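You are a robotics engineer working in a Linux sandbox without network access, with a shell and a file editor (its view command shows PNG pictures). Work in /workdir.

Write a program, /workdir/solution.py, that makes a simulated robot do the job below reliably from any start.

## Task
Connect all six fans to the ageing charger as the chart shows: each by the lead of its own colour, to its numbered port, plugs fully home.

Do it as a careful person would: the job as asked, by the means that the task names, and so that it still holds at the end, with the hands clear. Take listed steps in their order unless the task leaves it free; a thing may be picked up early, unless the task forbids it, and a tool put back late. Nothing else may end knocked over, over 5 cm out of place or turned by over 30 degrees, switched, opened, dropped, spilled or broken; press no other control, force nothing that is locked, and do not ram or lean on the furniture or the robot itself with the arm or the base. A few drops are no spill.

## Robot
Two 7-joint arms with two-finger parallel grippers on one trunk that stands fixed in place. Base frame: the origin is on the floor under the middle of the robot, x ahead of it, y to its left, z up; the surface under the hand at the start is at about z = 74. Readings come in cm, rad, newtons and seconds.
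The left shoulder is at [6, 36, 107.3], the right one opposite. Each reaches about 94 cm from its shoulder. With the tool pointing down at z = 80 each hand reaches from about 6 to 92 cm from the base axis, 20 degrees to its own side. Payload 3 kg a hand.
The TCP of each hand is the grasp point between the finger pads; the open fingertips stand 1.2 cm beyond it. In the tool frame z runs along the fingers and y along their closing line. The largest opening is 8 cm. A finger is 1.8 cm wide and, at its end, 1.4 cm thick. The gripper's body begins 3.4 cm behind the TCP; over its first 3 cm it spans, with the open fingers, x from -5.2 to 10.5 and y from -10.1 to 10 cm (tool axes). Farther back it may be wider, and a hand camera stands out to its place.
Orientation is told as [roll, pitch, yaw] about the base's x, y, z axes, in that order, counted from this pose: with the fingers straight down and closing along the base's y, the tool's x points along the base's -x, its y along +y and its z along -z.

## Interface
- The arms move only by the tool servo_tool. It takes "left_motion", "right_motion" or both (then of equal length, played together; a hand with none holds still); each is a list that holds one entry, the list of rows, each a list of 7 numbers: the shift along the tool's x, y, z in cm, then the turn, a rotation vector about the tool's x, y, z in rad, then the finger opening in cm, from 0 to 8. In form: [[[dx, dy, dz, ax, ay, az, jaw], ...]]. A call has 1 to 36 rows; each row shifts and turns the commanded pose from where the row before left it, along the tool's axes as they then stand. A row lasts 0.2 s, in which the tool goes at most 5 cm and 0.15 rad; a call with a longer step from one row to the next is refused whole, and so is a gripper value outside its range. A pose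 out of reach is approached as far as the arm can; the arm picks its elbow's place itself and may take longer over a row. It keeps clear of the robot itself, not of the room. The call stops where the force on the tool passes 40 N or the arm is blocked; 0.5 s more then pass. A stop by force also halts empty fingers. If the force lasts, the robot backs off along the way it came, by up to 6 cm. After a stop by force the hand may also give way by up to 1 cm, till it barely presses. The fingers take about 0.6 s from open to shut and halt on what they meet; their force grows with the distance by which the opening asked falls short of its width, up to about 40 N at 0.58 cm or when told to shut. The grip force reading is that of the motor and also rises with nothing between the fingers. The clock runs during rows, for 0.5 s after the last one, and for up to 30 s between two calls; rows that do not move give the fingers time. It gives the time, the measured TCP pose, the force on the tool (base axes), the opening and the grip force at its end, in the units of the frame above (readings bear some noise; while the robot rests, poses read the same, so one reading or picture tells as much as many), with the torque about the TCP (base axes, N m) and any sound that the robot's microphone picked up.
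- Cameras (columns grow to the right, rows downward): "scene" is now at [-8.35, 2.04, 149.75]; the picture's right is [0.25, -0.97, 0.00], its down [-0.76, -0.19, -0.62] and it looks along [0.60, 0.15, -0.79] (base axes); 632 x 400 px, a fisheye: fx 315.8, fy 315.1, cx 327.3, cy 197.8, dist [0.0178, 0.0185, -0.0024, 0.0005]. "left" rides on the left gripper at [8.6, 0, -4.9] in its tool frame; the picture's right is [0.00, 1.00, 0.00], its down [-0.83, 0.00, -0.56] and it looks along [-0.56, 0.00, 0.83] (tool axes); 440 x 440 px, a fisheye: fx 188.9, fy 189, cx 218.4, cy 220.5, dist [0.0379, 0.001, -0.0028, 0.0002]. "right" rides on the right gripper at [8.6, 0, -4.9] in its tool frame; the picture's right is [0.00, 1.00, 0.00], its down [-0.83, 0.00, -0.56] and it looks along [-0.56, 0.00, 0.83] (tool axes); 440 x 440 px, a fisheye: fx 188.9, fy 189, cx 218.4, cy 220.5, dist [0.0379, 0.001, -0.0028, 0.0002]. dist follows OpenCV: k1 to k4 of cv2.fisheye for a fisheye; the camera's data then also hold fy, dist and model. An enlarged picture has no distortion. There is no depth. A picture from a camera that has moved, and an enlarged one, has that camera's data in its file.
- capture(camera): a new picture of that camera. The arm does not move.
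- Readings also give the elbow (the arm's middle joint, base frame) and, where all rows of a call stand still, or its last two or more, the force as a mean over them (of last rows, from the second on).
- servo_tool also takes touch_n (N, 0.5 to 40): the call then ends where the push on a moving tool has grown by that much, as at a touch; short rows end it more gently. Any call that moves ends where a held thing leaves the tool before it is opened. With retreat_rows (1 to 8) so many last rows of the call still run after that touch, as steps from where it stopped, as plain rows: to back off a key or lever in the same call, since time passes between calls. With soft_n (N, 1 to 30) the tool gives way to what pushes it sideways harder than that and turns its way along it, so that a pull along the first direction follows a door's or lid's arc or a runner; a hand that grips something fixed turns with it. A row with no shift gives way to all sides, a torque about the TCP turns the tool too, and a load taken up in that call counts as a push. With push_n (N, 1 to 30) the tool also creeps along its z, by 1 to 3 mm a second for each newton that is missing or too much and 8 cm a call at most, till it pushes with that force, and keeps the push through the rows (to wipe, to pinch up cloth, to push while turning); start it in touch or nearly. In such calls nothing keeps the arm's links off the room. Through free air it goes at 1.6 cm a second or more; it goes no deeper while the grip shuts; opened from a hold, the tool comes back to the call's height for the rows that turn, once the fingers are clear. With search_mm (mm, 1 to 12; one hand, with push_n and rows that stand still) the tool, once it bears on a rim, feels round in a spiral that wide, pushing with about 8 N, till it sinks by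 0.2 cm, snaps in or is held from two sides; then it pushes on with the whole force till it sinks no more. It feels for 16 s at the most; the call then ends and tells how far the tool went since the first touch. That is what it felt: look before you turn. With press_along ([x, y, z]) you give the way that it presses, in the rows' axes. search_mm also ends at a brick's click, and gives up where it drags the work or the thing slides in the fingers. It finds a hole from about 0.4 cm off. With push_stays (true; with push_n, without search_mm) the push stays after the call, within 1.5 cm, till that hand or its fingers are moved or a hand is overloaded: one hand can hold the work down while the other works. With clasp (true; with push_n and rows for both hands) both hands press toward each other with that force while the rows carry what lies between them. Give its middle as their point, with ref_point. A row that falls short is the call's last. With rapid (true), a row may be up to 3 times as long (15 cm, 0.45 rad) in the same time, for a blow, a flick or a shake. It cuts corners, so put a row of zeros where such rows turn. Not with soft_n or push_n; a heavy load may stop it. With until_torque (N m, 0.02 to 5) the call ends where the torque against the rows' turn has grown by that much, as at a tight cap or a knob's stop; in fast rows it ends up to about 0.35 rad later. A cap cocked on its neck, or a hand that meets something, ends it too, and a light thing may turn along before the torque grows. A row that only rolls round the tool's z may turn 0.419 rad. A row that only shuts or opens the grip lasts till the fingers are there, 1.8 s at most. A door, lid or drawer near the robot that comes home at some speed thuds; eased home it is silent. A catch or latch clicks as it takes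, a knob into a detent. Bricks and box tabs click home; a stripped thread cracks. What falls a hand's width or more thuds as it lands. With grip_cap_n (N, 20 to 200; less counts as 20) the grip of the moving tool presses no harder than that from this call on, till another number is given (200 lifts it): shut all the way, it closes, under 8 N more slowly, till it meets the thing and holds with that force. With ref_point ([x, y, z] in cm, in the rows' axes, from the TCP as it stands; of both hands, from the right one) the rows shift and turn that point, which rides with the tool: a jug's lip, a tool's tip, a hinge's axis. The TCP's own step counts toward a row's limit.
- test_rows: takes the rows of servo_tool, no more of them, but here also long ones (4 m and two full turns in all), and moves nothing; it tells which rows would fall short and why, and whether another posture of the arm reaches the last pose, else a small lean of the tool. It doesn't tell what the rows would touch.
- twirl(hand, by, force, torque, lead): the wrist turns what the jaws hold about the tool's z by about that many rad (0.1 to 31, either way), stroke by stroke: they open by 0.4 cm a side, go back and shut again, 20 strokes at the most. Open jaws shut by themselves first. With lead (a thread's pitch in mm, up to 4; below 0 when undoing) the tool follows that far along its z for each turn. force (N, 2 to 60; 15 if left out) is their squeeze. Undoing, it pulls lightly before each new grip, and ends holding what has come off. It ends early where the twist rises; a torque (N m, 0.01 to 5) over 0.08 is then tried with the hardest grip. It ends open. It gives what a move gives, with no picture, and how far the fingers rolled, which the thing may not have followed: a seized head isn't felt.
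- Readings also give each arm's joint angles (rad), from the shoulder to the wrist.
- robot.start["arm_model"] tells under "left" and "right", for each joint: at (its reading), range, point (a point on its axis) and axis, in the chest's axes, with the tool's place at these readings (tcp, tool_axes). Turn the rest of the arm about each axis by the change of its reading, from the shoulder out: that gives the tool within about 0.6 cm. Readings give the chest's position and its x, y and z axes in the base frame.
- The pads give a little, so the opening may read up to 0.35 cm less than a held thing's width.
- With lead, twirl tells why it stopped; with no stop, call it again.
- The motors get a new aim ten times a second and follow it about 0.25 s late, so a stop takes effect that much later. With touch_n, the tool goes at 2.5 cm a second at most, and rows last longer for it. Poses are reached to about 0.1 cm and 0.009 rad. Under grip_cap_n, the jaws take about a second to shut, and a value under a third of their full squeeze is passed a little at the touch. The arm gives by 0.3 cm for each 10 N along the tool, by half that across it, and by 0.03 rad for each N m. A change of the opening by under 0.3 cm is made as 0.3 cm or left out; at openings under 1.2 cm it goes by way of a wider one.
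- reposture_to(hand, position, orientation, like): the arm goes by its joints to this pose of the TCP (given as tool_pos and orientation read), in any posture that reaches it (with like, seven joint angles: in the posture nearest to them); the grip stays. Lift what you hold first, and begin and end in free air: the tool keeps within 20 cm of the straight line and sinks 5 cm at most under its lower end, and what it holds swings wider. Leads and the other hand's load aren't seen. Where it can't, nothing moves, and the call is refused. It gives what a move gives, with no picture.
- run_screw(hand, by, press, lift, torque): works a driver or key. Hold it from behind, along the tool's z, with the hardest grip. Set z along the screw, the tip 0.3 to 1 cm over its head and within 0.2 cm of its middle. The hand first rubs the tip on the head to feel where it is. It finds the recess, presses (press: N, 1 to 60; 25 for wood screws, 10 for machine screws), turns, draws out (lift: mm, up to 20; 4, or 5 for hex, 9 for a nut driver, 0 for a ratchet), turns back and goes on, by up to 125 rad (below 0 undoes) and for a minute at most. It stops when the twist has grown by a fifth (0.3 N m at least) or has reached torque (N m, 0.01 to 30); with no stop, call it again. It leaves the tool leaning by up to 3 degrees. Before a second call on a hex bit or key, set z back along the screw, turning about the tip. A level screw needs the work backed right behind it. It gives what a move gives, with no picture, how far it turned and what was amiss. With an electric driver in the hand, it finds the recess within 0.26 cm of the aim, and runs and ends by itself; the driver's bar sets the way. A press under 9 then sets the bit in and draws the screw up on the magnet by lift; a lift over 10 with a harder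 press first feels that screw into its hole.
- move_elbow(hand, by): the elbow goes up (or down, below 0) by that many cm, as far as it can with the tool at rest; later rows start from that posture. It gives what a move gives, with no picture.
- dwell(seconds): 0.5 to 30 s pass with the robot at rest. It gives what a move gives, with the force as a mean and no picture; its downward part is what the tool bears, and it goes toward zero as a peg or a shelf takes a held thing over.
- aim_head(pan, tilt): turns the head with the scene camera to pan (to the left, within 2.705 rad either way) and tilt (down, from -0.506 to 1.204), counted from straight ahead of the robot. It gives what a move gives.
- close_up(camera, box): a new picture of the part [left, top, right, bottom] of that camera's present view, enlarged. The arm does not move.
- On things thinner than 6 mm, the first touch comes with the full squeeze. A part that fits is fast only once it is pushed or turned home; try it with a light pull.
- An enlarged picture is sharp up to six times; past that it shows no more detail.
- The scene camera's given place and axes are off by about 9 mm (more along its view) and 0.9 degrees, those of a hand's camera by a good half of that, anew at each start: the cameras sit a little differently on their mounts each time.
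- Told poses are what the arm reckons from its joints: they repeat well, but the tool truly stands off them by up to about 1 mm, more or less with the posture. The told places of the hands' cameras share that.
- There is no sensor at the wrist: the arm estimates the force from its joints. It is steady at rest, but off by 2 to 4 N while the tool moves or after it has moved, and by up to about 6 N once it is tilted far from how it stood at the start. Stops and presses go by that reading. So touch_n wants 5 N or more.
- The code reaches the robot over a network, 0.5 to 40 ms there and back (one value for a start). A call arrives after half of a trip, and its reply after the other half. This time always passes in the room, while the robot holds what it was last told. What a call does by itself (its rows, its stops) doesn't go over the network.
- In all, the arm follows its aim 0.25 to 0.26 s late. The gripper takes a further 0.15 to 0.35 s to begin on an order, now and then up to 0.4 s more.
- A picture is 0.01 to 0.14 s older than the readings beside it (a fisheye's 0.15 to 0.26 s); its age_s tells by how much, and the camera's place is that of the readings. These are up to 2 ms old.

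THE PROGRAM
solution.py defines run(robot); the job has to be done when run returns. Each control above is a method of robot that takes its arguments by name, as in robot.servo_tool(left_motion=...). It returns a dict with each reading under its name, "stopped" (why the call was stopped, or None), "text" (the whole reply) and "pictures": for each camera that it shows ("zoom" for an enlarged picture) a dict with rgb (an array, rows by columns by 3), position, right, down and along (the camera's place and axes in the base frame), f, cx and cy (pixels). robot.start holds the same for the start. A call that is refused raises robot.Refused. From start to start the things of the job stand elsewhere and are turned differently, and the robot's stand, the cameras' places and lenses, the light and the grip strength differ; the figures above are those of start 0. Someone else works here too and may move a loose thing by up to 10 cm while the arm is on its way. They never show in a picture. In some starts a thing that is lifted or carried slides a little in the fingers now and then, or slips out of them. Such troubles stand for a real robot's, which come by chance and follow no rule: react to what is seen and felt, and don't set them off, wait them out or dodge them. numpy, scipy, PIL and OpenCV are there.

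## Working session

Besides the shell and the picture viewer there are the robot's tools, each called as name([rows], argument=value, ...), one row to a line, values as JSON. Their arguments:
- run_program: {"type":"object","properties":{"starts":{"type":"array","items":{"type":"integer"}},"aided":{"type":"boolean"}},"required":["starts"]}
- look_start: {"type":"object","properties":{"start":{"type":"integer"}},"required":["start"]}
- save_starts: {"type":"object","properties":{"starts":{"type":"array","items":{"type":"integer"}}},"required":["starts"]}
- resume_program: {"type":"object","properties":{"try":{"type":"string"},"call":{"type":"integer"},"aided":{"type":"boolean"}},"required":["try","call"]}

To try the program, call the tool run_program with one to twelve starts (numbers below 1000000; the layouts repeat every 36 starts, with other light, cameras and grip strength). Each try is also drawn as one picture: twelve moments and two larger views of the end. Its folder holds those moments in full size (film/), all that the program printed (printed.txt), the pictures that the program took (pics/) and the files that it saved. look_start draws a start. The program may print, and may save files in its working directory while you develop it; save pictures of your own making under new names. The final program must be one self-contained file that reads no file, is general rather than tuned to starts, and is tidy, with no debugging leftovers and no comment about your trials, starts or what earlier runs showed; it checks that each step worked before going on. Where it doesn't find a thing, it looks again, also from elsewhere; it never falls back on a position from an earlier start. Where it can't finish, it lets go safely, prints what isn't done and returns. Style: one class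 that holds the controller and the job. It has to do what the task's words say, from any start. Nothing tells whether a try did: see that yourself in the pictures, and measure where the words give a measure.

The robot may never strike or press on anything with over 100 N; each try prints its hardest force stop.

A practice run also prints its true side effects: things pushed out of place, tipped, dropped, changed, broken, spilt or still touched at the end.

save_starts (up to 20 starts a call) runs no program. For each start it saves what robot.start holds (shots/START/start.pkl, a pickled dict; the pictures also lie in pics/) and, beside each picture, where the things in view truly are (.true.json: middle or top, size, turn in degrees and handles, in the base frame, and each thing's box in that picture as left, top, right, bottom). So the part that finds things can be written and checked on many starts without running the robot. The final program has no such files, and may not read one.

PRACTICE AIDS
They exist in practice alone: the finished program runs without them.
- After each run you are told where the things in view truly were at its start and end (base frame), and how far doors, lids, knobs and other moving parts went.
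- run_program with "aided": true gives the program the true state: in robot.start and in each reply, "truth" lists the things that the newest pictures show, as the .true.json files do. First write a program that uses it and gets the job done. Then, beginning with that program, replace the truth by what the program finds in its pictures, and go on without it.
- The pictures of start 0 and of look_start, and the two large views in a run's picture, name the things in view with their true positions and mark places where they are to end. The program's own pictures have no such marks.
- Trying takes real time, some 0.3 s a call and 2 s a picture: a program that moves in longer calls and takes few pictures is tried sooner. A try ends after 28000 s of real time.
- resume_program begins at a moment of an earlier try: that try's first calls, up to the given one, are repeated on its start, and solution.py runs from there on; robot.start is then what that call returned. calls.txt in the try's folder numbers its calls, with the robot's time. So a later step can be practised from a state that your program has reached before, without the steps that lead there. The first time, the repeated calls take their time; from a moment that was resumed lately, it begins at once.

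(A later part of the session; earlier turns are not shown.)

```bash
cd /workdir && cat src/00_head.py src/10_arms.py src/60_insert.py
```

```text
"""Connects six fans to the ageing charger, as the chart behind it shows.

Lengths are in cm. Poses are 4 x 4 matrices with x ahead, y to the left and z up:
the bench's origin lies on the table under the middle of the charger's face, a hand's at its
TCP, a port's in its mouth and a plug's in the middle of its body, with x toward the metal.
"""
import collections
import contextlib
import functools
import itertools

import cv2
import numpy as np
from scipy import ndimage
from scipy.optimize import least_squares, linear_sum_assignment
from scipy.spatial.transform import Rotation

# The robot
HANDS = ("left", "right")
SIDE = {"left": 1, "right": -1}
TOOL_AXES = np.diag([-1.0, 1.0, -1.0])
FINGER_TIP, FINGER_WIDTH, FINGER_THICKNESS, PAD_TOP = 1.2, 1.8, 1.65, 0.6
WRIST_REACH, WRIST_RANGE = 70.5, (-3.0, 1.9)
TABLE_Z = 74.0

# The leads: the wide plug goes into the charger, the narrow one into the fan
ENDS = ("wide", "narrow")
PLUG_SIZE = {"wide": (2.6, 1.6, 0.8), "narrow": (2.35, 1.2, 0.65)}
ROUNDING = 0.15
METAL = {"wide": 0.9, "narrow": 0.65}
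LEAD_COLOURS = {"blue": (0.8, 1.3, 1.85), "yellow": (2.4, 2.0, 0.58), "green": (0.8, 1.55, 1.1),
                "purple": (1.38, 1.02, 1.7), "white": (2.5, 2.35, 2.2), "pink": (2.2, 1.33, 1.5)}
COLOURS = tuple(LEAD_COLOURS)

# The bench, in its own axes, and the chart's digits as 5 x 8 patterns of ink
PORT_SIZE = {"wide": (1.33, 0.58), "narrow": (0.96, 0.38)}
RECESS = {"wide": 0.0, "narrow": 0.15}
CHARGER_PORTS = [(0.0, y, 4.0) for y in (7.5, 4.5, 1.5, -1.5, -4.5, -7.5)]
FAN_PORTS = [(0.0, y, 5.0) for y in (28.5, 21.5, 14.5, -14.5, -21.5, -28.5)]
FAN_COLOURS = {"blue": (0.95, 1.01, 1.04), "yellow": (1.24, 1.08, 0.67), "green": (0.94, 1.08, 0.99),
               "purple": (1.01, 0.96, 1.03), "white": (1.04, 1.0, 0.96), "pink": (1.19, 0.91, 0.9)}
CHART_X = 15.0
DIGITS = ("15982 99993 24994 02995 02996 01898 01899 01799", "49960 99794 98395 22594 02980 18920 49854 69999",
          "49961 99695 33496 00993 11497 79199 59799 17994", "18981 29991 39891 58593 86593 98896 66798 00295",
          "99992 89662 79651 69796 23198 79289 59798 16884", "48861 88694 98152 99772 79797 79298 59698 17994")

# Looking: the head's (pan, tilt), a hand camera's (distance, bearing, elevation), and labels of pixels
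HEAD_VIEWS = ((0.0, 0.8), (0.3, 0.75), (-0.3, 0.75), (0.0, 0.55), (0.0, 1.0))
CHARGER_VIEWS = ((30, 0, 0.7), (23, -0.2, 0.7), (18, 0.4, 0.65), (15, -0.2, 1.0), (18, -0.9, 0.65),
                 (27, -0.3, 0.8), (21, 0.1, 0.55), (25, 0.3, 0.6))
RACK_VIEWS = ((17, 0, 0.6), (20, -0.3, 0.6), (14, 0.2, 0.7))
BARE, ITSELF, UNSEEN = -1, -2, -3
CELL = 0.12

# Handling: heights over the table, grips, the (roll, height) that tips a cable off a finger, and patience
SAFE_HEIGHT, CARRY_HEIGHT, LAY_HEIGHT = 10.5, 8.0, 1.4
LOW_TIP, HIGH_TIP = 0.12, 0.42
REAR_HOLD, LONG_TRAIL = -1.8, 10.0
ON_EDGE = 0.65
SKEWS = (0, 0.15, -0.15, 0.3, -0.3, 0.6, -0.6, 0.85, -0.85, 1.1, -1.1)
TIPS = ((0.8, 11), (1.1, 13), (1.3, 14), (1.3, 17))
STILL = 4
ATTEMPTS, ROUNDS = 16, 12


def pose(x=0.0, y=0.0, z=0.0, roll=0.0, pitch=0.0, yaw=0.0):
    matrix = np.eye(4)
    matrix[:3, :3] = Rotation.from_euler("xyz", [roll, pitch, yaw]).as_matrix()
    matrix[:3, 3] = x, y, z
    return matrix


def angles(matrix):
    return Rotation.from_matrix(matrix[:3, :3]).as_euler("xyz")


def placed(matrix, points):
    return np.asarray(points, float) @ matrix[:3, :3].T + matrix[:3, 3]


def inverse(matrix):
    return np.linalg.inv(matrix)


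def lifted(matrix, height):
    """The pose, raised to at least that height over the table."""
    return pose(z=max(0, TABLE_Z + height - matrix[2, 3])) @ matrix


def levelled(matrix, height):
    """The pose, set upright at that height over the table."""
    return pose(*matrix[:2, 3], TABLE_Z + height, yaw=angles(matrix)[2])


def grid(*axes):
    return np.stack(np.meshgrid(*axes, indexing="ij"), -1)


class ChargerJob:
    def __init__(self, robot):
        self.robot = robot
        self.state = robot.start
        self.aim = {hand: self.hand_pose(hand) for hand in HANDS}
        self.jaw = {hand: 8.0 for hand in HANDS}
        self.snapped = self.in_doubt = False
        self.shoulders = {hand: np.add(robot.start["chest position"], robot.start["arm_model"][hand]["point"][0])
                          for hand in HANDS}
        self.posture = {hand: [float(angle) for angle in robot.start[hand + "_joint angles"]] for hand in HANDS}
        self.lens = {hand: robot.start["pictures"][hand] for hand in HANDS}
        self.mount = {hand: inverse(self.aim[hand]) @ self.told_pose(self.lens[hand]) for hand in HANDS}
        self.mount_error = {camera: np.eye(4) for camera in HANDS + ("scene",)}
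        self.balance = {camera: np.ones(3, np.float32) for camera in self.mount_error}
        self.bench = None
        self.benches = {}
        self.ports = {}
        self.plugs = {}
        self.seated = set()
        self.barred = collections.defaultdict(list)
        self.attempts = collections.Counter()
        self.missed = collections.defaultdict(list)
        self.awkward = collections.defaultdict(list)
        self.presses = collections.Counter()
        self.toppled = set()
        self.unable = {}
        self.slack = {}
        self.chart = {}
        self.active = None

    # ---------------------------------------------------------------- arms

    def call(self, control, **arguments):
        self.state = getattr(self.robot, control)(**arguments)
        self.snapped |= "snap" in str(self.state.get("heard"))
        self.in_doubt |= "pop" in str(self.state.get("heard"))
        return self.state["stopped"]

    def hand_pose(self, hand):
        return pose(*self.state[hand + "_tool_pos"], *self.state[hand + "_orientation"])

    def force(self, hand):
        return np.array(self.state[hand + "_ft_force"])

    def rows(self, hand, targets, step, turn):
        """The rows that lead through the poses; a wide turn goes the way round that the wrist allows."""
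        here, rows, targets = self.aim[hand].copy(), [], list(targets)
        while targets:
            turning = (self.wrist_angle(hand, targets[0]) - self.wrist_angle(hand, here)) * SIDE[hand]
            detour = pose(*here[:3, 3], *angles(here) + [0, 0, np.sign(turning)])
            target = detour if abs(turning) > 2 else targets.pop(0)
            shift = target[:3, 3] - here[:3, 3]
            spin = Rotation.from_matrix(here[:3, :3].T @ target[:3, :3]).as_rotvec()
            count = int(max(1, np.ceil(np.linalg.norm(shift) / step), np.ceil(np.linalg.norm(spin) / turn)))
            axes = here[:3, :3]
            for _ in range(count):
                rows.append([*(TOOL_AXES @ axes.T @ shift / count), *(TOOL_AXES @ spin / count), self.jaw[hand]])
                axes = axes @ Rotation.from_rotvec(spin / count).as_matrix()
            here = target
        return [[float(value) for value in row] for row in rows]

    def move(self, hand, *targets, jaw=None, step=4.8, turn=0.145, settle=0, pressing=False, **options):
        """Moves through the poses; returns why it was stopped, or None."""
        if jaw is not None:
            self.jaw[hand] = float(np.clip(jaw, 0, 8))
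        rows = self.rows(hand, targets, step, turn) + [[0.0] * 6 + [self.jaw[hand]]] * settle
        for first in range(0, len(rows), 36):
            stopped = self.call("servo_tool", **{hand + "_motion": [rows[first:first + 36]]}, **options)
            if stopped:
                if "blocked" in stopped:
                    self.call("move_elbow", hand=hand, by=20)
                self.aim[hand] = self.hand_pose(hand)
                return stopped
        if targets:
            self.aim[hand] = targets[-1]
        if pressing or self.arrived(hand):
            return None
        self.call("dwell", seconds=1)
        if self.arrived(hand):
            return None
        self.note("fell short", hand, (inverse(self.aim[hand]) @ self.hand_pose(hand))[:3, 3], angles(inverse(self.aim[hand]) @ self.hand_pose(hand)), self.force(hand))
        self.aim[hand] = self.hand_pose(hand)
        return "fell short"

    def arrived(self, hand):
        off = inverse(self.aim[hand]) @ self.hand_pose(hand)
        return np.linalg.norm(off[:3, 3]) < 0.85 and np.linalg.norm(angles(off)) < 0.04

    def overreach(self, hand, target):
        """By how much the wrist would have to go beyond its easy reach for this pose."""
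        x, y, z = placed(inverse(target), self.shoulders[hand]) - [0, 0, 20.7]
        return np.hypot(np.hypot(x, y) - 8.8, z) - WRIST_REACH

    def wrist_angle(self, hand, target):
        """The angle of the arm's last joint that gives the hand this heading."""
        x, y, _ = target[:3, 3] - self.shoulders[hand]
        least = np.mean(WRIST_RANGE) - np.pi
        return ((angles(target)[2] - np.arctan2(y, x)) * SIDE[hand] - least) % (2 * np.pi) + least

    def wrist_turns(self, hand, target):
        return WRIST_RANGE[0] < self.wrist_angle(hand, target) < WRIST_RANGE[1]

    def within_reach(self, hand, target):
        """The pose, drawn toward the arm's own side of the trunk as far as its reach asks."""
        while self.overreach(hand, target) > 0 and target[0, 3] > 30:
            target = pose(-0.4, 0.2 * SIDE[hand]) @ target
        return target

    def set_jaw(self, hand, opening):
        self.move(hand, jaw=opening, settle=1, pressing=True)
        return self.state[hand + "_grip_width"]

    def ease_open(self, hand, opening):
        """Opens the fingers in small steps; returns why they were stopped, or None."""
        width = self.state[hand + "_grip_width"]
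        for step in np.linspace(width, opening, max(1, int((opening - width) / 0.45)) + 1)[1:]:
            if stopped := self.move(hand, jaw=step, settle=1, pressing=True):
                return stopped
        return None

    def raised(self, hand, height):
        return lifted(self.aim[hand], height)

    def travel(self, hand, target, height):
        """Rises and goes through free air to a pose, in a new posture if need be; returns whether it got near."""
        def near():
            off = inverse(target) @ self.hand_pose(hand)
            return np.linalg.norm(off[:3, 3]) < 8 and np.linalg.norm(angles(off)) < 0.3

        stopped = self.move(hand, self.raised(hand, height), target, settle=STILL)
        if stopped and "limit" in stopped:
            raise RuntimeError(f"the {hand} hand met something")
        if not near():
            target = lifted(target, 20)
            self.move(hand, self.raised(hand, 20))
            with contextlib.suppress(self.robot.Refused):
                self.call("reposture_to", hand=hand, position=target[:3, 3].tolist(),
                          orientation=angles(target).tolist(), like=self.posture[hand])
                self.aim[hand] = self.hand_pose(hand)
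        self.aim[hand] = pose(*(self.hand_pose(hand) - self.aim[hand])[:3, 3] / 2) @ self.aim[hand]
        return near()

    def park(self, hand):
        if not self.travel(hand, pose(44, 47 * SIDE[hand], TABLE_Z + 26), 17):
            raise RuntimeError(f"the {hand} arm can't make way")
        if self.active == hand:
            self.active = None

    def use(self, hand):
        if self.active not in (None, hand):
            self.park(self.active)
        self.active = hand
        self.bench = self.benches.get(hand, self.bench)

    # ---------------------------------------------------------------- cameras

    @staticmethod
    def told_pose(picture):
        matrix = np.eye(4)
        axes = np.array([picture["right"], picture["down"], picture["along"]], float).T
        matrix[:3, :3] = Rotation.from_matrix(axes).as_matrix()
        matrix[:3, 3] = picture["position"]
        return matrix

    def as_view(self, camera, picture):
        view = dict(picture, camera=camera, told=self.told_pose(picture))
        view["pose"] = view["told"] @ self.mount_error[camera]
        if camera in HANDS:
            view["hand"] = view["told"] @ inverse(self.mount[camera])
        return view

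    def capture(self, camera):
        return self.as_view(camera, self.robot.capture(camera=camera)["pictures"][camera])

    def close_up(self, camera, points, whole=None):
        """An enlarged view of the part of the room that holds these points."""
        if whole is None:
            whole = dict(self.lens[camera], pose=self.hand_pose(camera) @ self.mount[camera] @ self.mount_error[camera])
        pixels = self.project(whole, np.reshape(points, (-1, 3)))
        size = np.array(whole["rgb"].shape[1::-1])
        low = np.clip(np.floor(pixels.min(0)), 0, size - 24)
        high = np.clip(np.ceil(pixels.max(0)), low + 23, size - 1)
        reply = self.robot.close_up(camera=camera, box=[int(value) for value in (*low, *high)])
        return self.as_view(camera, reply["pictures"]["zoom"])

    @staticmethod
    def project(view, points):
        local = (np.asarray(points, float) - view["pose"][:3, 3]) @ view["pose"][:3, :3]
        if view.get("model") == "fisheye":
            across = np.maximum(np.linalg.norm(local[..., :2], axis=-1), 1e-9)
            angle = np.arctan2(across, local[..., 2])
            scale = angle * np.polyval([*view["dist"][::-1], 1], angle ** 2) / across
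        else:
            scale = 1 / np.maximum(local[..., 2], 1e-3)
        return local[..., :2] * scale[..., None] * [view["f"], view.get("fy", view["f"])] + [view["cx"], view["cy"]]

    @staticmethod
    def on_plane(view, pixels, point, normal):
        """Where the rays through these pixels of an enlarged view meet a plane."""
        pixels = np.asarray(pixels, float)
        local = np.concatenate([(pixels - [view["cx"], view["cy"]]) / view["f"], np.ones_like(pixels[..., :1])], -1)
        rays, origin = local @ view["pose"][:3, :3].T, view["pose"][:3, 3]
        return origin + rays * (((point - origin) @ normal) / (rays @ normal))[..., None]

    @staticmethod
    def sample(image, pixels, outside=0.0):
        pixels = np.asarray(pixels, np.float32)
        flat = pixels.reshape(-1, pixels.shape[-2], 2)
        values = cv2.remap(image, flat[..., 0], flat[..., 1], cv2.INTER_LINEAR, borderValue=(outside,) * 3)
        return values.reshape(pixels.shape[:-1] + image.shape[2:])

    def seen_at(self, view, points, image=None, outside=0.0):
        image = view["rgb"].astype(np.float32) if image is None else image
        return self.sample(image, self.project(view, points), outside)

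    @staticmethod
    def box(frame, xs, ys, zs):
        return placed(frame, grid(xs, ys, zs).reshape(-1, 3))

    # ---------------------------------------------------------------- plugging in

    def holding(self, hand, kind):
        return -0.36 < self.state[hand + "_grip_width"] - PLUG_SIZE[kind][1] < 0.08

    @staticmethod
    def overlap(kind, held):
        """The length of a plug, from its rear, that the fingers reach along."""
        return FINGER_WIDTH / 2 + PLUG_SIZE[kind][0] / 2 - held[0, 3]

    def measure_held(self, hand, key, held, port):
        """Looks at the held plug and its port; returns its pose in the hand (None if it isn't there) and the view."""
        kind = key[1]
        corners = self.box(self.hand_pose(hand) @ held, [-2.8, 2.2], [-1.6, 1.6], [-0.8, 0.8])
        view = self.close_up(hand, np.concatenate([corners, self.box(port, [0], [-1.2, 1.2], [-0.8, 0.8])]))
        fingers, gap = view["hand"], self.state[hand + "_grip_width"]

        def hidden(points):
            rays = view["pose"][:3, 3] + (points - view["pose"][:3, 3]) * np.linspace(0.6, 1, 60)[:, None, None]
            x, y, z = np.moveaxis(placed(inverse(fingers), rays), -1, 0)
            return ((np.abs(x) < 1.0) & (z > -1.3) & (np.abs(y) - gap / 2 > np.where(z < PAD_TOP, -0.1, 0.7))).any(0)

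        best = None, 0.25
        for slide in (0, -0.5, -1, 0.4):
            guess, overlap = fingers @ held @ pose(x=slide), self.overlap(kind, held) - slide
            like = self.likeness(view, guess, key)
            if like is not None and best[1] < 0.85:
                roll = 0.01 if gap < PLUG_SIZE[kind][1] - 0.05 else 0.1
                trust = [0.15, 0.05, 0.04, roll, 0.025, np.interp(overlap, [0.5, 1], [0.06, 0.005])]
                pivot = (overlap - PLUG_SIZE[kind][0]) / 2
                plug, share = self.fit_plug([view], [like], guess, kind, trust, hidden, pivot)
                if share > best[1] + 0.15:
                    best = inverse(fingers) @ plug, share
                elif best[0] is None:
                    best = held, best[1]
        self.note("held", best[1], gap, *((best[0][:3, 3], angles(best[0])) if best[0] is not None else ()), "prior", held[:3, 3], angles(held))
        self.note("keep", dict(held=held, fit=held if best[0] is None else best[0], key=key))
        return best[0], view

    def push_on(self, hand, goal, first, limit, rim=-np.inf):
        """Pushes toward a pose in short steps, steering against the arm's give, till a plug snaps in or meets the rim.

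        Returns the depth that it reached before the push grew hard enough to slide a plug in the fingers.
        """
        ahead, trim, hardest, gently = self.bench[:3, 0], np.zeros(3), 0, first
        self.snapped = False
        for depth in np.arange(first, 1.9, 0.25):
            force = self.force(hand)
            miss = (goal - self.hand_pose(hand))[:3, 3] + 0.02 * (force - np.clip(force, -3, 3))
            trim += 0.75 * (miss - ahead * (miss @ ahead))
            stopped = self.move(hand, pose(*ahead * depth + trim) @ goal, step=0.13, settle=1, pressing=True)
            reached, hardest = (self.hand_pose(hand) - goal)[:3, 3] @ ahead, max(hardest, -self.force(hand) @ ahead)
            self.note("step", depth, (inverse(goal) @ self.hand_pose(hand))[:3, 3], angles(inverse(goal) @ self.hand_pose(hand))[1], self.force(hand), self.snapped)
            if hardest < 20:
                gently = reached
            too_hard = hardest > (11.5 if reached < rim else limit)
            if stopped or too_hard or reached > 0.45 or (self.snapped and depth > 0.5):
                break
        self.note("push", [gently, hardest], (inverse(goal) @ self.hand_pose(hand))[:3, 3], self.force(hand), "snap" if self.snapped else None)
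        self.move(hand, pose(*ahead * (reached + 0.15)) @ goal, step=0.5, settle=1, pressing=True)
        return gently

    def push_in(self, hand, key, held, port):
        """Pushes the held plug into the port from just before it; returns whether it is in far enough to stay."""
        metal = METAL[key[1]]
        goal = port @ pose(x=-PLUG_SIZE[key[1]][0] / 2) @ inverse(held)

        def at(depth):
            return pose(*port[:3, 0] * depth) @ goal

        self.move(hand, at(-metal - 0.5), step=0.8, settle=2)
        depth = self.push_on(hand, goal, -metal, 25, 0.18 - metal)
        if self.snapped or (key[1] == "wide" and depth > -0.5):
            return True
        self.move(hand, at(-metal - 1.5), step=0.5, settle=1, pressing=True)
        return False

    def withdraw(self, hand, key):
        """Slides the fingers off the plug in its port, presses it home if it has not snapped in yet, and rises."""
        opening = PLUG_SIZE[key[1]][1] + (0.2 if self.has_neighbour(key) else 0.6)
        self.set_jaw(hand, max(self.state[hand + "_grip_width"] + 0.33, opening))
        if self.has_neighbour(key) or not self.snapped:
            back = placed(inverse(self.behind(key, 0.9)), self.aim[hand][:3, 3])[0]
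            self.move(hand, self.drawn_back(self.aim[hand], back), step=0.4, settle=1, pressing=True)
            if not self.snapped:
                self.press_back(hand, key, True)
                self.in_doubt |= not self.snapped
        self.rise(hand)

    def fit_to_push(self, key, held):
        most = 0.65 if self.has_neighbour(key) else 2.3
        return np.abs(angles(held)).max() < 0.23 and 0.15 < self.overlap(key[1], held) < most

    def plug_in(self, hand, key, held):
        """Takes the held plug to its port and pushes it in; returns whether it is home."""
        kind = key[1]
        port = self.bench @ self.ports[key]
        standoff = port @ pose(x=-2.1 - METAL[kind] - PLUG_SIZE[kind][0] / 2)
        if self.move(hand, lifted(standoff @ inverse(held), CARRY_HEIGHT), step=3):
            return False
        for rise in (0.08, 0.25, -0.08):
            if self.move(hand, standoff @ inverse(held), step=1.5, settle=STILL) or not self.holding(hand, kind):
                return False
            held, view = self.measure_held(hand, key, held, port)
            if held is None or not self.fit_to_push(key, held):
                return False
            mouth = self.find_port(view, port[:3, 3], kind, (0.35, 0.3))
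            self.note("mouth", None if mouth is None else mouth - port[:3, 3])
            shift = np.zeros(3) if mouth is None else mouth - port[:3, 3]
            if self.push_in(hand, key, held, pose(*shift) @ port @ pose(z=rise)):
                self.withdraw(hand, key)
                return True
        return False

    def behind(self, key, gap):
        """The pose of the hand with the fingers that far behind a plug in its port."""
        return self.home(key) @ pose(-PLUG_SIZE[key[1]][0] / 2 - FINGER_WIDTH / 2 - gap, 0, 0.8)

    def press_back(self, hand, key, firmly):
        """Presses on the back of a plug in its port, with a finger either side of its sleeve."""
        self.move(hand, self.behind(key, 0.9), step=0.4, settle=1, pressing=True)
        self.set_jaw(hand, 0.72)
        self.note("pressing", key)
        self.push_on(hand, self.behind(key, 0), -0.25, 27 if firmly else 12)
        self.move(hand, self.behind(key, 0.7), step=0.6, settle=1, pressing=True)
        self.set_jaw(hand, 1.4)

    def press_home(self, hand, key, plug):
        """Comes down astride the cable of a plug that was seen at this pose in its port, and presses it home."""
        self.use(hand)
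        self.presses[key] += 1
        cable = placed(plug, [-PLUG_SIZE[key[1]][0] / 2 - FINGER_WIDTH / 2 - 1, 0, 0])
        before = pose(*cable, yaw=angles(self.bench)[2]) @ pose(z=0.8)
        way = self.raised(hand, SAFE_HEIGHT), lifted(before, SAFE_HEIGHT), before @ pose(z=2.5)
        if not (self.move(hand, *way, jaw=1.6) or self.move(hand, before, step=0.4, touch_n=7, settle=1)):
            self.press_back(hand, key, self.seat_error(key, plug)[0] > 0.05)
        self.rise(hand)

    def seat_error(self, key, plug):
        """How far a plug stands out of its port, how far beside its middle, and how far it is askew."""
        off, nose = inverse(self.home(key)) @ plug, [PLUG_SIZE[key[1]][0] / 2, 0, 0]
        front = placed(off, nose) - nose
        return -front[0], np.abs(front[1:]).max(), np.abs(angles(off)[1:]).max()

    def fit_seated(self, views, key):
        """The pose of a plug in its port, judged by its rear; None if it isn't there."""
        home = self.home(key)
        likes = [self.likeness(view, home, key) for view in views]
        if any(like is None for like in likes):
            return None
        for out in (0, 0.55):
            plug, share = self.fit_plug(views, likes, home @ pose(x=-out), key[1], [0.3, 0.1, 0.1, 0.05, 0.1, 0.1],
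                                        lambda points: placed(inverse(home), points)[:, 0] > 0.3)
            self.note("seat", key, share, placed(inverse(home) @ plug, [PLUG_SIZE[key[1]][0] / 2, 0, 0]) - [PLUG_SIZE[key[1]][0] / 2, 0, 0], angles(inverse(home) @ plug))
            if share > 0.5 and self.seat_error(key, plug)[1] < 0.5:
                return plug
        return None

    def check_group(self, keys, ports, distance, sides):
        """Looks at the plugs in a group of ports and marks those that need a press; returns those it doesn't see."""
        middle = np.mean(ports, 0) - [1.5, 0, 0]
        hand = min(HANDS, key=lambda hand: self.overreach(hand, self.bench @ pose(*middle)))
        self.use(hand)
        views, unseen = [], []
        for aside in sides:
            self.hover(hand, placed(self.bench, [-distance, middle[1] + aside, 18]))
            views.append(self.close_up(hand, [self.box(self.home(key), [-3, 2], [-2, 2], [0]) for key in keys]))
        for key in keys:
            plug = self.fit_seated(views, key)
            if plug is None:
                unseen.append(key)
                continue
            out, _, askew = self.seat_error(key, plug)
            if max(out - 0.05, askew - 0.08) > 0.04 * self.presses[key]:
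                self.slack[key] = hand, plug
        return unseen

    def check_ports(self):
        """Looks at all plugs that should be in, twice where in doubt; a missing one will be sought below its port."""
        self.slack, self.in_doubt = {}, False
        for ports in (FAN_PORTS[:3], CHARGER_PORTS[:3], CHARGER_PORTS[3:], FAN_PORTS[3:]):
            keys = [key for key in self.seated if tuple(self.ports[key][:3, 3]) in ports]
            for distance, sides in ((6, (-4, 4)), (10, (-7, 7))):
                if keys:
                    keys = self.check_group(keys, ports, distance, sides)
            for key in keys:
                self.seated.remove(key)
                self.plugs[key] = levelled(self.home(key) @ pose(x=-2), 0.4)
```

```bash
cd /workdir && cat src/20_survey.py; cat devtail.py; cat t3.py t7.py t15.py; cat mkres.py build.sh
```

```text
    # ---------------------------------------------------------------- the bench

    def on_bench(self, points):
        return placed(inverse(self.bench), points)

    def drawn_back(self, target, distance):
        """The pose, that much farther from the bench's face."""
        return pose(*-distance * self.bench[:3, 0]) @ target

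    def find_racks(self, view):
        """The bench's rough pose, from the two wooden racks either side of the charger."""
        xs, ys, cell = np.arange(25, 115, 0.5), np.arange(-70, 70, 0.5), 0.5
        rgb = self.seen_at(view, grid(xs, ys, [TABLE_Z + 3.0])[:, :, 0]) + 4
        table = np.median(rgb[(xs > 45) & (xs < 85)][:, np.abs(ys) < 45], (0, 1))
        red, green, blue = np.moveaxis(rgb / table, -1, 0)
        wood = np.clip((0.7 - blue / red) / 0.2, 0, 1) * np.clip((0.92 - green / red) / 0.12, 0, 1) * (green > blue)
        offsets = grid(np.arange(-25, 25.1, cell), np.arange(-45, 45.1, cell), [0.0])[:, :, 0]
        best = (0.12, None)
        for yaw in np.radians(np.arange(-24, 25, 2)):
            ahead, aside, _ = np.moveaxis(np.abs(placed(pose(x=-4.5) @ pose(yaw=-yaw), offsets)), -1, 0)
            racks = (ahead < 7.5) & (aside > 10.5) & (aside < 32.5)
            around = (ahead < 12) & (aside < 37) & ~racks
            template = (racks / racks.sum() - around / around.sum()).astype(np.float32)
            score = cv2.filter2D(wood, -1, template, borderType=cv2.BORDER_CONSTANT)
            i, j = np.unravel_index(score.argmax(), score.shape)
            if score[i, j] > best[0]:
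                best = (score[i, j], pose(xs[i], ys[j], TABLE_Z, yaw=yaw))
        return best[1]

    @staticmethod
    def dark_marks(bright, size, share):
        """Label picture and boxes (left, top, width, height, area) of the marks darker than their ground."""
        ground = cv2.morphologyEx(cv2.GaussianBlur(bright, (0, 0), 1), cv2.MORPH_CLOSE, np.ones((size, size)))
        _, labels, boxes, _ = cv2.connectedComponentsWithStats((bright < share * ground).astype(np.uint8))
        return labels, boxes

    @staticmethod
    def match_colours(samples, palette):
        """Names six samples of colour after a palette, each name once."""
        def tints(colours):
            logs = np.log(np.array(colours, float) + 0.05)
            logs -= logs.mean(0)
            logs -= logs.mean(1, keepdims=True)
            return logs / np.linalg.norm(logs)

        gaps = np.linalg.norm(tints(samples)[:, None] - tints([palette[colour] for colour in COLOURS]), axis=2)
        return [COLOURS[index] for index in linear_sum_assignment(gaps ** 2)[1]]

    def read_chart(self, view):
        """The port number for each colour: each ruled line of the chart joins a swatch to a digit."""
        cell = 0.06
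        points = placed(self.bench, grid([CHART_X], np.arange(26, -26, -cell), np.arange(36, 4, -cell))[0])
        rgb = np.ascontiguousarray(self.seen_at(view, points).transpose(1, 0, 2))
        labels, boxes = self.dark_marks(rgb.mean(2), 31, 0.7)
        lines = sorted((box for box in boxes if 7 < box[2] * cell < 14 and box[3] * cell < 0.9), key=lambda box: box[1])
        swatches, glyphs = [], []
        for left, top, width, height, _ in lines:
            row, column = top + height // 2, int(left - 1.31 * width)
            digits = [(index, box) for index, box in enumerate(boxes) if 0.1 < (box[0] - left - width) / width < 0.5
                      and abs(box[1] + box[3] / 2 - row) * cell < 0.9 and 1.5 < box[3] * cell < 3.5]
            if len(digits) == 1 and column > 10:
                index, (x, y, w, h, _) = digits[0]
                ink = (labels[y:y + h, x:x + w] == index).astype(np.float32)
                glyphs.append(cv2.resize(ink, (5, 8), interpolation=cv2.INTER_AREA).ravel())
                swatches.append(np.median(rgb[row - 8:row + 8, column - 10:column + 10], (0, 1)))
        if len(glyphs) != len(COLOURS):
            return None
        patterns = [[int(level) for level in digit.replace(" ", "")] for digit in DIGITS]
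        likeness = np.corrcoef(glyphs, patterns)[:6, 6:]
        rows, numbers = linear_sum_assignment(-likeness)
        if likeness[rows, numbers].min() < 0.5:
            return None
        return dict(zip(self.match_colours(swatches, LEAD_COLOURS), (int(number) + 1 for number in numbers)))

    def find_bench(self):
        """Finds the racks and reads the chart with the head's camera."""
        for pan, tilt in HEAD_VIEWS:
            self.call("aim_head", pan=pan, tilt=tilt)
            view = self.capture("scene")
            self.bench = self.find_racks(view)
            if self.bench is not None:
                sheet = self.box(self.bench, [CHART_X], [-24, 24], [6, 34])
                self.chart = self.read_chart(self.close_up("scene", sheet, view))
                if self.chart:
                    return True
        return False

    def viewpoint(self, hand, point, distance, bearing, elevation, slant=0.6):
        """A pose of the hand whose camera looks at a point, slant radians ahead of the fingers' way."""
        ray = pose(*point, yaw=angles(self.bench)[2] + bearing) @ pose(pitch=elevation)
        eye = ray @ pose(x=-distance, pitch=slant - np.pi / 2)
        return self.within_reach(hand, eye @ pose(*-(self.mount[hand] @ self.mount_error[hand])[:3, 3]))

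    def brightness_at(self, view, points):
        return self.seen_at(view, points, view["rgb"].max(2).astype(np.float32), np.nan)

    def find_port_row(self, view):
        """Where six solid dark slots stand in an even row on the charger's face, from left to right."""
        cell, best = 0.04, (np.inf, [])
        for depth in range(-8, 9, 2):
            points = placed(self.bench, grid([depth], np.arange(17, -17, -cell), np.arange(0, 8, cell))[0])
            _, boxes = self.dark_marks(np.nan_to_num(self.brightness_at(view, points)), 35, 0.5)
            _, _, heights, widths, areas = (boxes * [1, 1, cell, cell, cell ** 2]).T
            solid = (np.abs(widths - 1.4) < 0.5) & (np.abs(heights - 0.65) < 0.3) & (areas > 0.7 * widths * heights)
            slots = boxes[solid, 1::-1] + boxes[solid, 3:1:-1] / 2
            for first, last in itertools.permutations(slots, 2):
                gaps = np.linalg.norm(np.linspace(first, last, 6)[:, None] - slots, axis=2) * cell
                stretch = abs((last[0] - first[0]) * cell - 15)
                if gaps.min(1).max() < 0.3 and stretch < min(best[0], 3):
                    best = stretch, points[tuple(slots[gaps.argmin(1)].astype(int).T)]
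        return best[1]

    def find_port(self, view, middle, kind, reach):
        """Looks on the bench's face for a port's dark mouth, within reach (sideways, upward) of a point."""
        cell, rim = 0.01, 8
        frame = pose(*middle, yaw=angles(self.bench)[2])
        half = np.round(np.array(PORT_SIZE[kind]) / 2 / cell).astype(int)
        span = np.round(np.array(reach) / cell).astype(int)
        ys, zs = (np.arange(-count, count + 1) * cell for count in half + span + rim)
        bright = self.brightness_at(view, placed(frame, grid([0.0], ys, zs)[0]))
        if not np.isfinite(bright).all():
            return None
        beyond = (np.abs(grid(*(np.arange(-count, count + 1) for count in half + rim))) - half).max(-1)
        ring, lining = beyond > 0, (beyond <= 0) & (beyond > -rim)
        template = (ring / ring.sum() - lining / lining.sum()).astype(np.float32)
        score = cv2.matchTemplate(np.log(cv2.GaussianBlur(bright, (0, 0), 1.5) + 20), template, cv2.TM_CCORR)
        shift = np.array(np.unravel_index(score.argmax(), score.shape)) - span
        if score.max() < 0.15 or (np.abs(shift) >= span).any():
            return None
        return placed(frame, [0, *(shift * cell)])

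    def adjust(self, hand, sightings):
        """Fits the bench's pose and the camera's seat on the hand to (view, ports, pixels) sightings."""
        def unpack(values):
            return self.bench @ pose(*values[:3], yaw=values[3]), pose(*values[4:10]), values[10:].reshape(-1, 3)

        def misses(values):
            bench, error, drifts = unpack(values)
            seen = [self.project(dict(view, pose=view["told"] @ error), placed(bench, ports) + drift) - pixels
                    for (view, ports, pixels), drift in zip(sightings, drifts)]
            priors = values[4:7] / 0.6, values[7:10] / 0.01, [(bench[2, 3] - TABLE_Z) / 0.03], drifts.ravel() / 0.05
            return np.concatenate([*priors, np.concatenate(seen).ravel() / 0.25])

        fit = least_squares(misses, np.zeros(10 + 3 * len(sightings)), loss="soft_l1", f_scale=2, x_scale="jac")
        self.bench, self.mount_error[hand], _ = unpack(fit.x)
        return np.median(np.abs(fit.fun))

    def sight_ports(self, hand, ports, kind, sightings, *stand):
        """Looks at some ports from one place and, if it sees them, refines the fit; returns the view."""
        ports = np.array(ports)
        self.move(hand, self.viewpoint(hand, placed(self.bench, ports.mean(0)), *stand), jaw=8, settle=STILL)
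        margin = (-2.0, 2.0) if sightings else (-8.0, 8.0)
        view = self.close_up(hand, [self.box(self.bench @ pose(*port), [0], margin, margin) for port in ports])
        guesses = self.find_port_row(view) if kind == "wide" else placed(self.bench, ports)
        found = [self.find_port(view, guess, kind, (0.5, 0.3)) for guess in guesses]
        seen = [index for index, point in enumerate(found) if point is not None]
        if len(seen) < 0.6 * len(ports):
            return None
        sightings.append((view, ports[seen], self.project(view, [found[index] for index in seen])))
        miss = self.adjust(hand, sightings)
        self.note("calibrate", hand, len(seen), miss, self.bench[:3, 3], angles(self.bench)[2], self.mount_error[hand][:3, 3], angles(self.mount_error[hand]))
        return view if miss < 3 else None

    def calibrate(self, hand):
        """Places the bench and the hand's camera by the ports; returns the colours of the fans on that side."""
        side, sightings = SIDE[hand], []
        self.use(hand)
        for distance, bearing, elevation in CHARGER_VIEWS:
            if len(sightings) < 5:
                stand = distance if sightings else 30, bearing * side, elevation
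                self.sight_ports(hand, CHARGER_PORTS, "wide", sightings, *stand)
        if len(sightings) < 3:
            return None
        ports = [port for port in FAN_PORTS if port[1] * side > 0]
        for distance, bearing, elevation in RACK_VIEWS:
            view = self.sight_ports(hand, ports, "narrow", sightings, distance, bearing * side, elevation)
            if view is not None:
                self.benches[hand] = self.bench
                self.read_table(view)
                faces = [self.box(self.bench @ pose(*port), [0], np.linspace(-0.9, 0.9, 10), np.linspace(-1.3, -0.7, 5))
                         for port in ports]
                return list(np.median(self.seen_at(view, np.array(faces)), 1) * self.balance[hand])
        return None

    def survey(self):
        """Finds the port that each plug belongs in."""
        for hand in HANDS:
            self.park(hand)
        if not self.find_bench():
            return False
        fans = []
        for hand in HANDS:
            fans += self.calibrate(hand) or []
        if len(fans) < len(FAN_PORTS):
            return False
        for colour, port in zip(self.match_colours(fans, FAN_COLOURS), FAN_PORTS):
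            self.ports[colour, "narrow"] = pose(*port)
            self.ports[colour, "wide"] = pose(*CHARGER_PORTS[self.chart[colour] - 1])
        self.note("fans", self.match_colours(fans, FAN_COLOURS), np.round(fans), self.chart)
        return True


import pickle, time, zlib, base64, copy
np.set_printoptions(precision=3, suppress=True, linewidth=200)


class Dev(ChargerJob):
    def __init__(self, robot):
        super().__init__(robot)
        self.calls = 0
        self.begin(robot)

    def begin(self, robot):
        self.robot, self.state = robot, robot.start
        self.log, self.snaps, self.tag = [], {}, ""
        self.out = open("notes.txt", "w")

    @classmethod
    def resumed(cls, robot, blob):
        job = cls.__new__(cls)
        job.__dict__.update(pickle.loads(zlib.decompress(base64.b64decode(blob))))
        job.begin(robot)
        return job

    def snap(self):
        data = {k: v for k, v in self.__dict__.items() if k not in ("robot", "note", "out", "log", "snaps", "state", "survey")}
        data["lens"] = {h: dict(l, rgb=np.zeros_like(l["rgb"])) for h, l in self.lens.items()}
        self.snaps[self.calls] = base64.b64encode(zlib.compress(pickle.dumps(data))).decode()

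    def call(self, control, **arguments):
        self.calls += 1
        stopped = super().call(control, **arguments)
        if self.state.get("heard") and "snap" not in str(self.state["heard"]):
            self.note("heard", self.state["heard"])
        if stopped:
            self.note("stopped", stopped[:18], "LIMIT" if "limit" in stopped else "touch" if "as much" in stopped else stopped[18:150], arguments.get("touch_n"))
            if "blocked" in stopped and self.active:
                self.note("joints", self.state[self.active + "_joint angles"], self.state[self.active + "_elbow"])
        return stopped

    def note(self, *items):
        if items[0] == "keep":
            return self.log[-1].update(items[1])
        if items[0] == "=====":
            self.tag = " ".join(items[1])
            items += (self.state["left_elbow"][2], self.state["right_elbow"][2])
            self.snap()
        self.out.write(" ".join(map(str, [f"{self.state['t']:.0f} #{self.calls}", *[round(float(i), 3) if isinstance(i, (float, np.floating)) else i for i in items]])) + '\n')
        self.out.flush()

    def as_view(self, camera, picture):
        view = super().as_view(camera, picture)
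        self.calls += 1
        self.log.append(dict(view, tag=self.tag, bench=self.bench, t=self.state["t"], call=self.calls, width=self.state.get(camera + "_grip_width")))
        return view

    def dump(self):
        data = {k: v for k, v in self.__dict__.items() if k not in ("robot", "note", "out")}
        pickle.dump(data, open("log.pkl", "wb"))


def run(robot):
    job = Dev(robot)
    t0 = time.time()
    try:
        job.tag = "survey"
        job.run()
        job.tag = "end"
        job.close_up("scene", job.box(job.bench, [-30, 5], [-36, 36], [0]), job.capture("scene"))
        print("seated", len(job.seated), "attempts", sum(job.attempts.values()), "real", round(time.time() - t0))
    finally:
        job.dump()


def run(robot):
    job = Dev.resumed(robot, BLOB)
    job.survey = lambda: True
    job.toppled = set()
    job.attempts.clear()
    job.posture = {"left": [0.269, -0.077, 0.087, 2.147, 0.007, 1.07, 0.353], "right": [0.045, -0.096, 0.054, 2.204, 0.005, 1.035, 0.098]}
    t0 = time.time()
    try:
        job.run()
        job.tag = "end"
        job.close_up("scene", job.box(job.bench, [-30, 5], [-36, 36], [0]), job.capture("scene"))
        print("seated", len(job.seated), "attempts", sum(job.attempts.values()), "real", round(time.time() - t0))
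    finally:
        del job.survey
        job.dump()


def run(robot):
    job = Dev.resumed(robot, BLOB)
    key = job.next_plug()
    plain = job.call

    def call(control, **arguments):
        stopped = plain(control, **arguments)
        hand = job.active
        job.note("call", control, job.hand_pose(hand)[:3, 3], job.force(hand), job.state[hand + "_moment"], job.state[hand + "_grip_width"], job.state[hand + "_grip_force"], stopped)
        return stopped

    job.call = call
    plain_take = job.take

    def take(hand, key, *rest):
        took = plain_take(hand, key, *rest)
        job.close_up(hand, job.box(job.plugs[key], [-3, 2], [-3, 3], [0]))
        return took

    job.take = take
    try:
        job.connect(key)
    finally:
        del job.call, job.take
        job.dump()
# mkres.py run call tail : build a resume program
import sys,pickle,subprocess,glob
run,call,tail=sys.argv[1],int(sys.argv[2]),sys.argv[3]
d=pickle.load(open(f'runs/{run}/log.pkl','rb'))
print(sorted(d['snaps']))
open('tmp/tail.py','w').write(f'\nBLOB = "{d["snaps"][call]}"\n'+open(tail).read())
subprocess.run(['./build.sh','tmp/tail.py'])
#!/bin/bash
# build.sh [tail]  -> job.py (always) and solution.py (job.py + dev tail + tail)
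cd /workdir; cat src/*.py > job.py; cat job.py devtail.py > devjob.py; cat devjob.py $1 > solution.py
```

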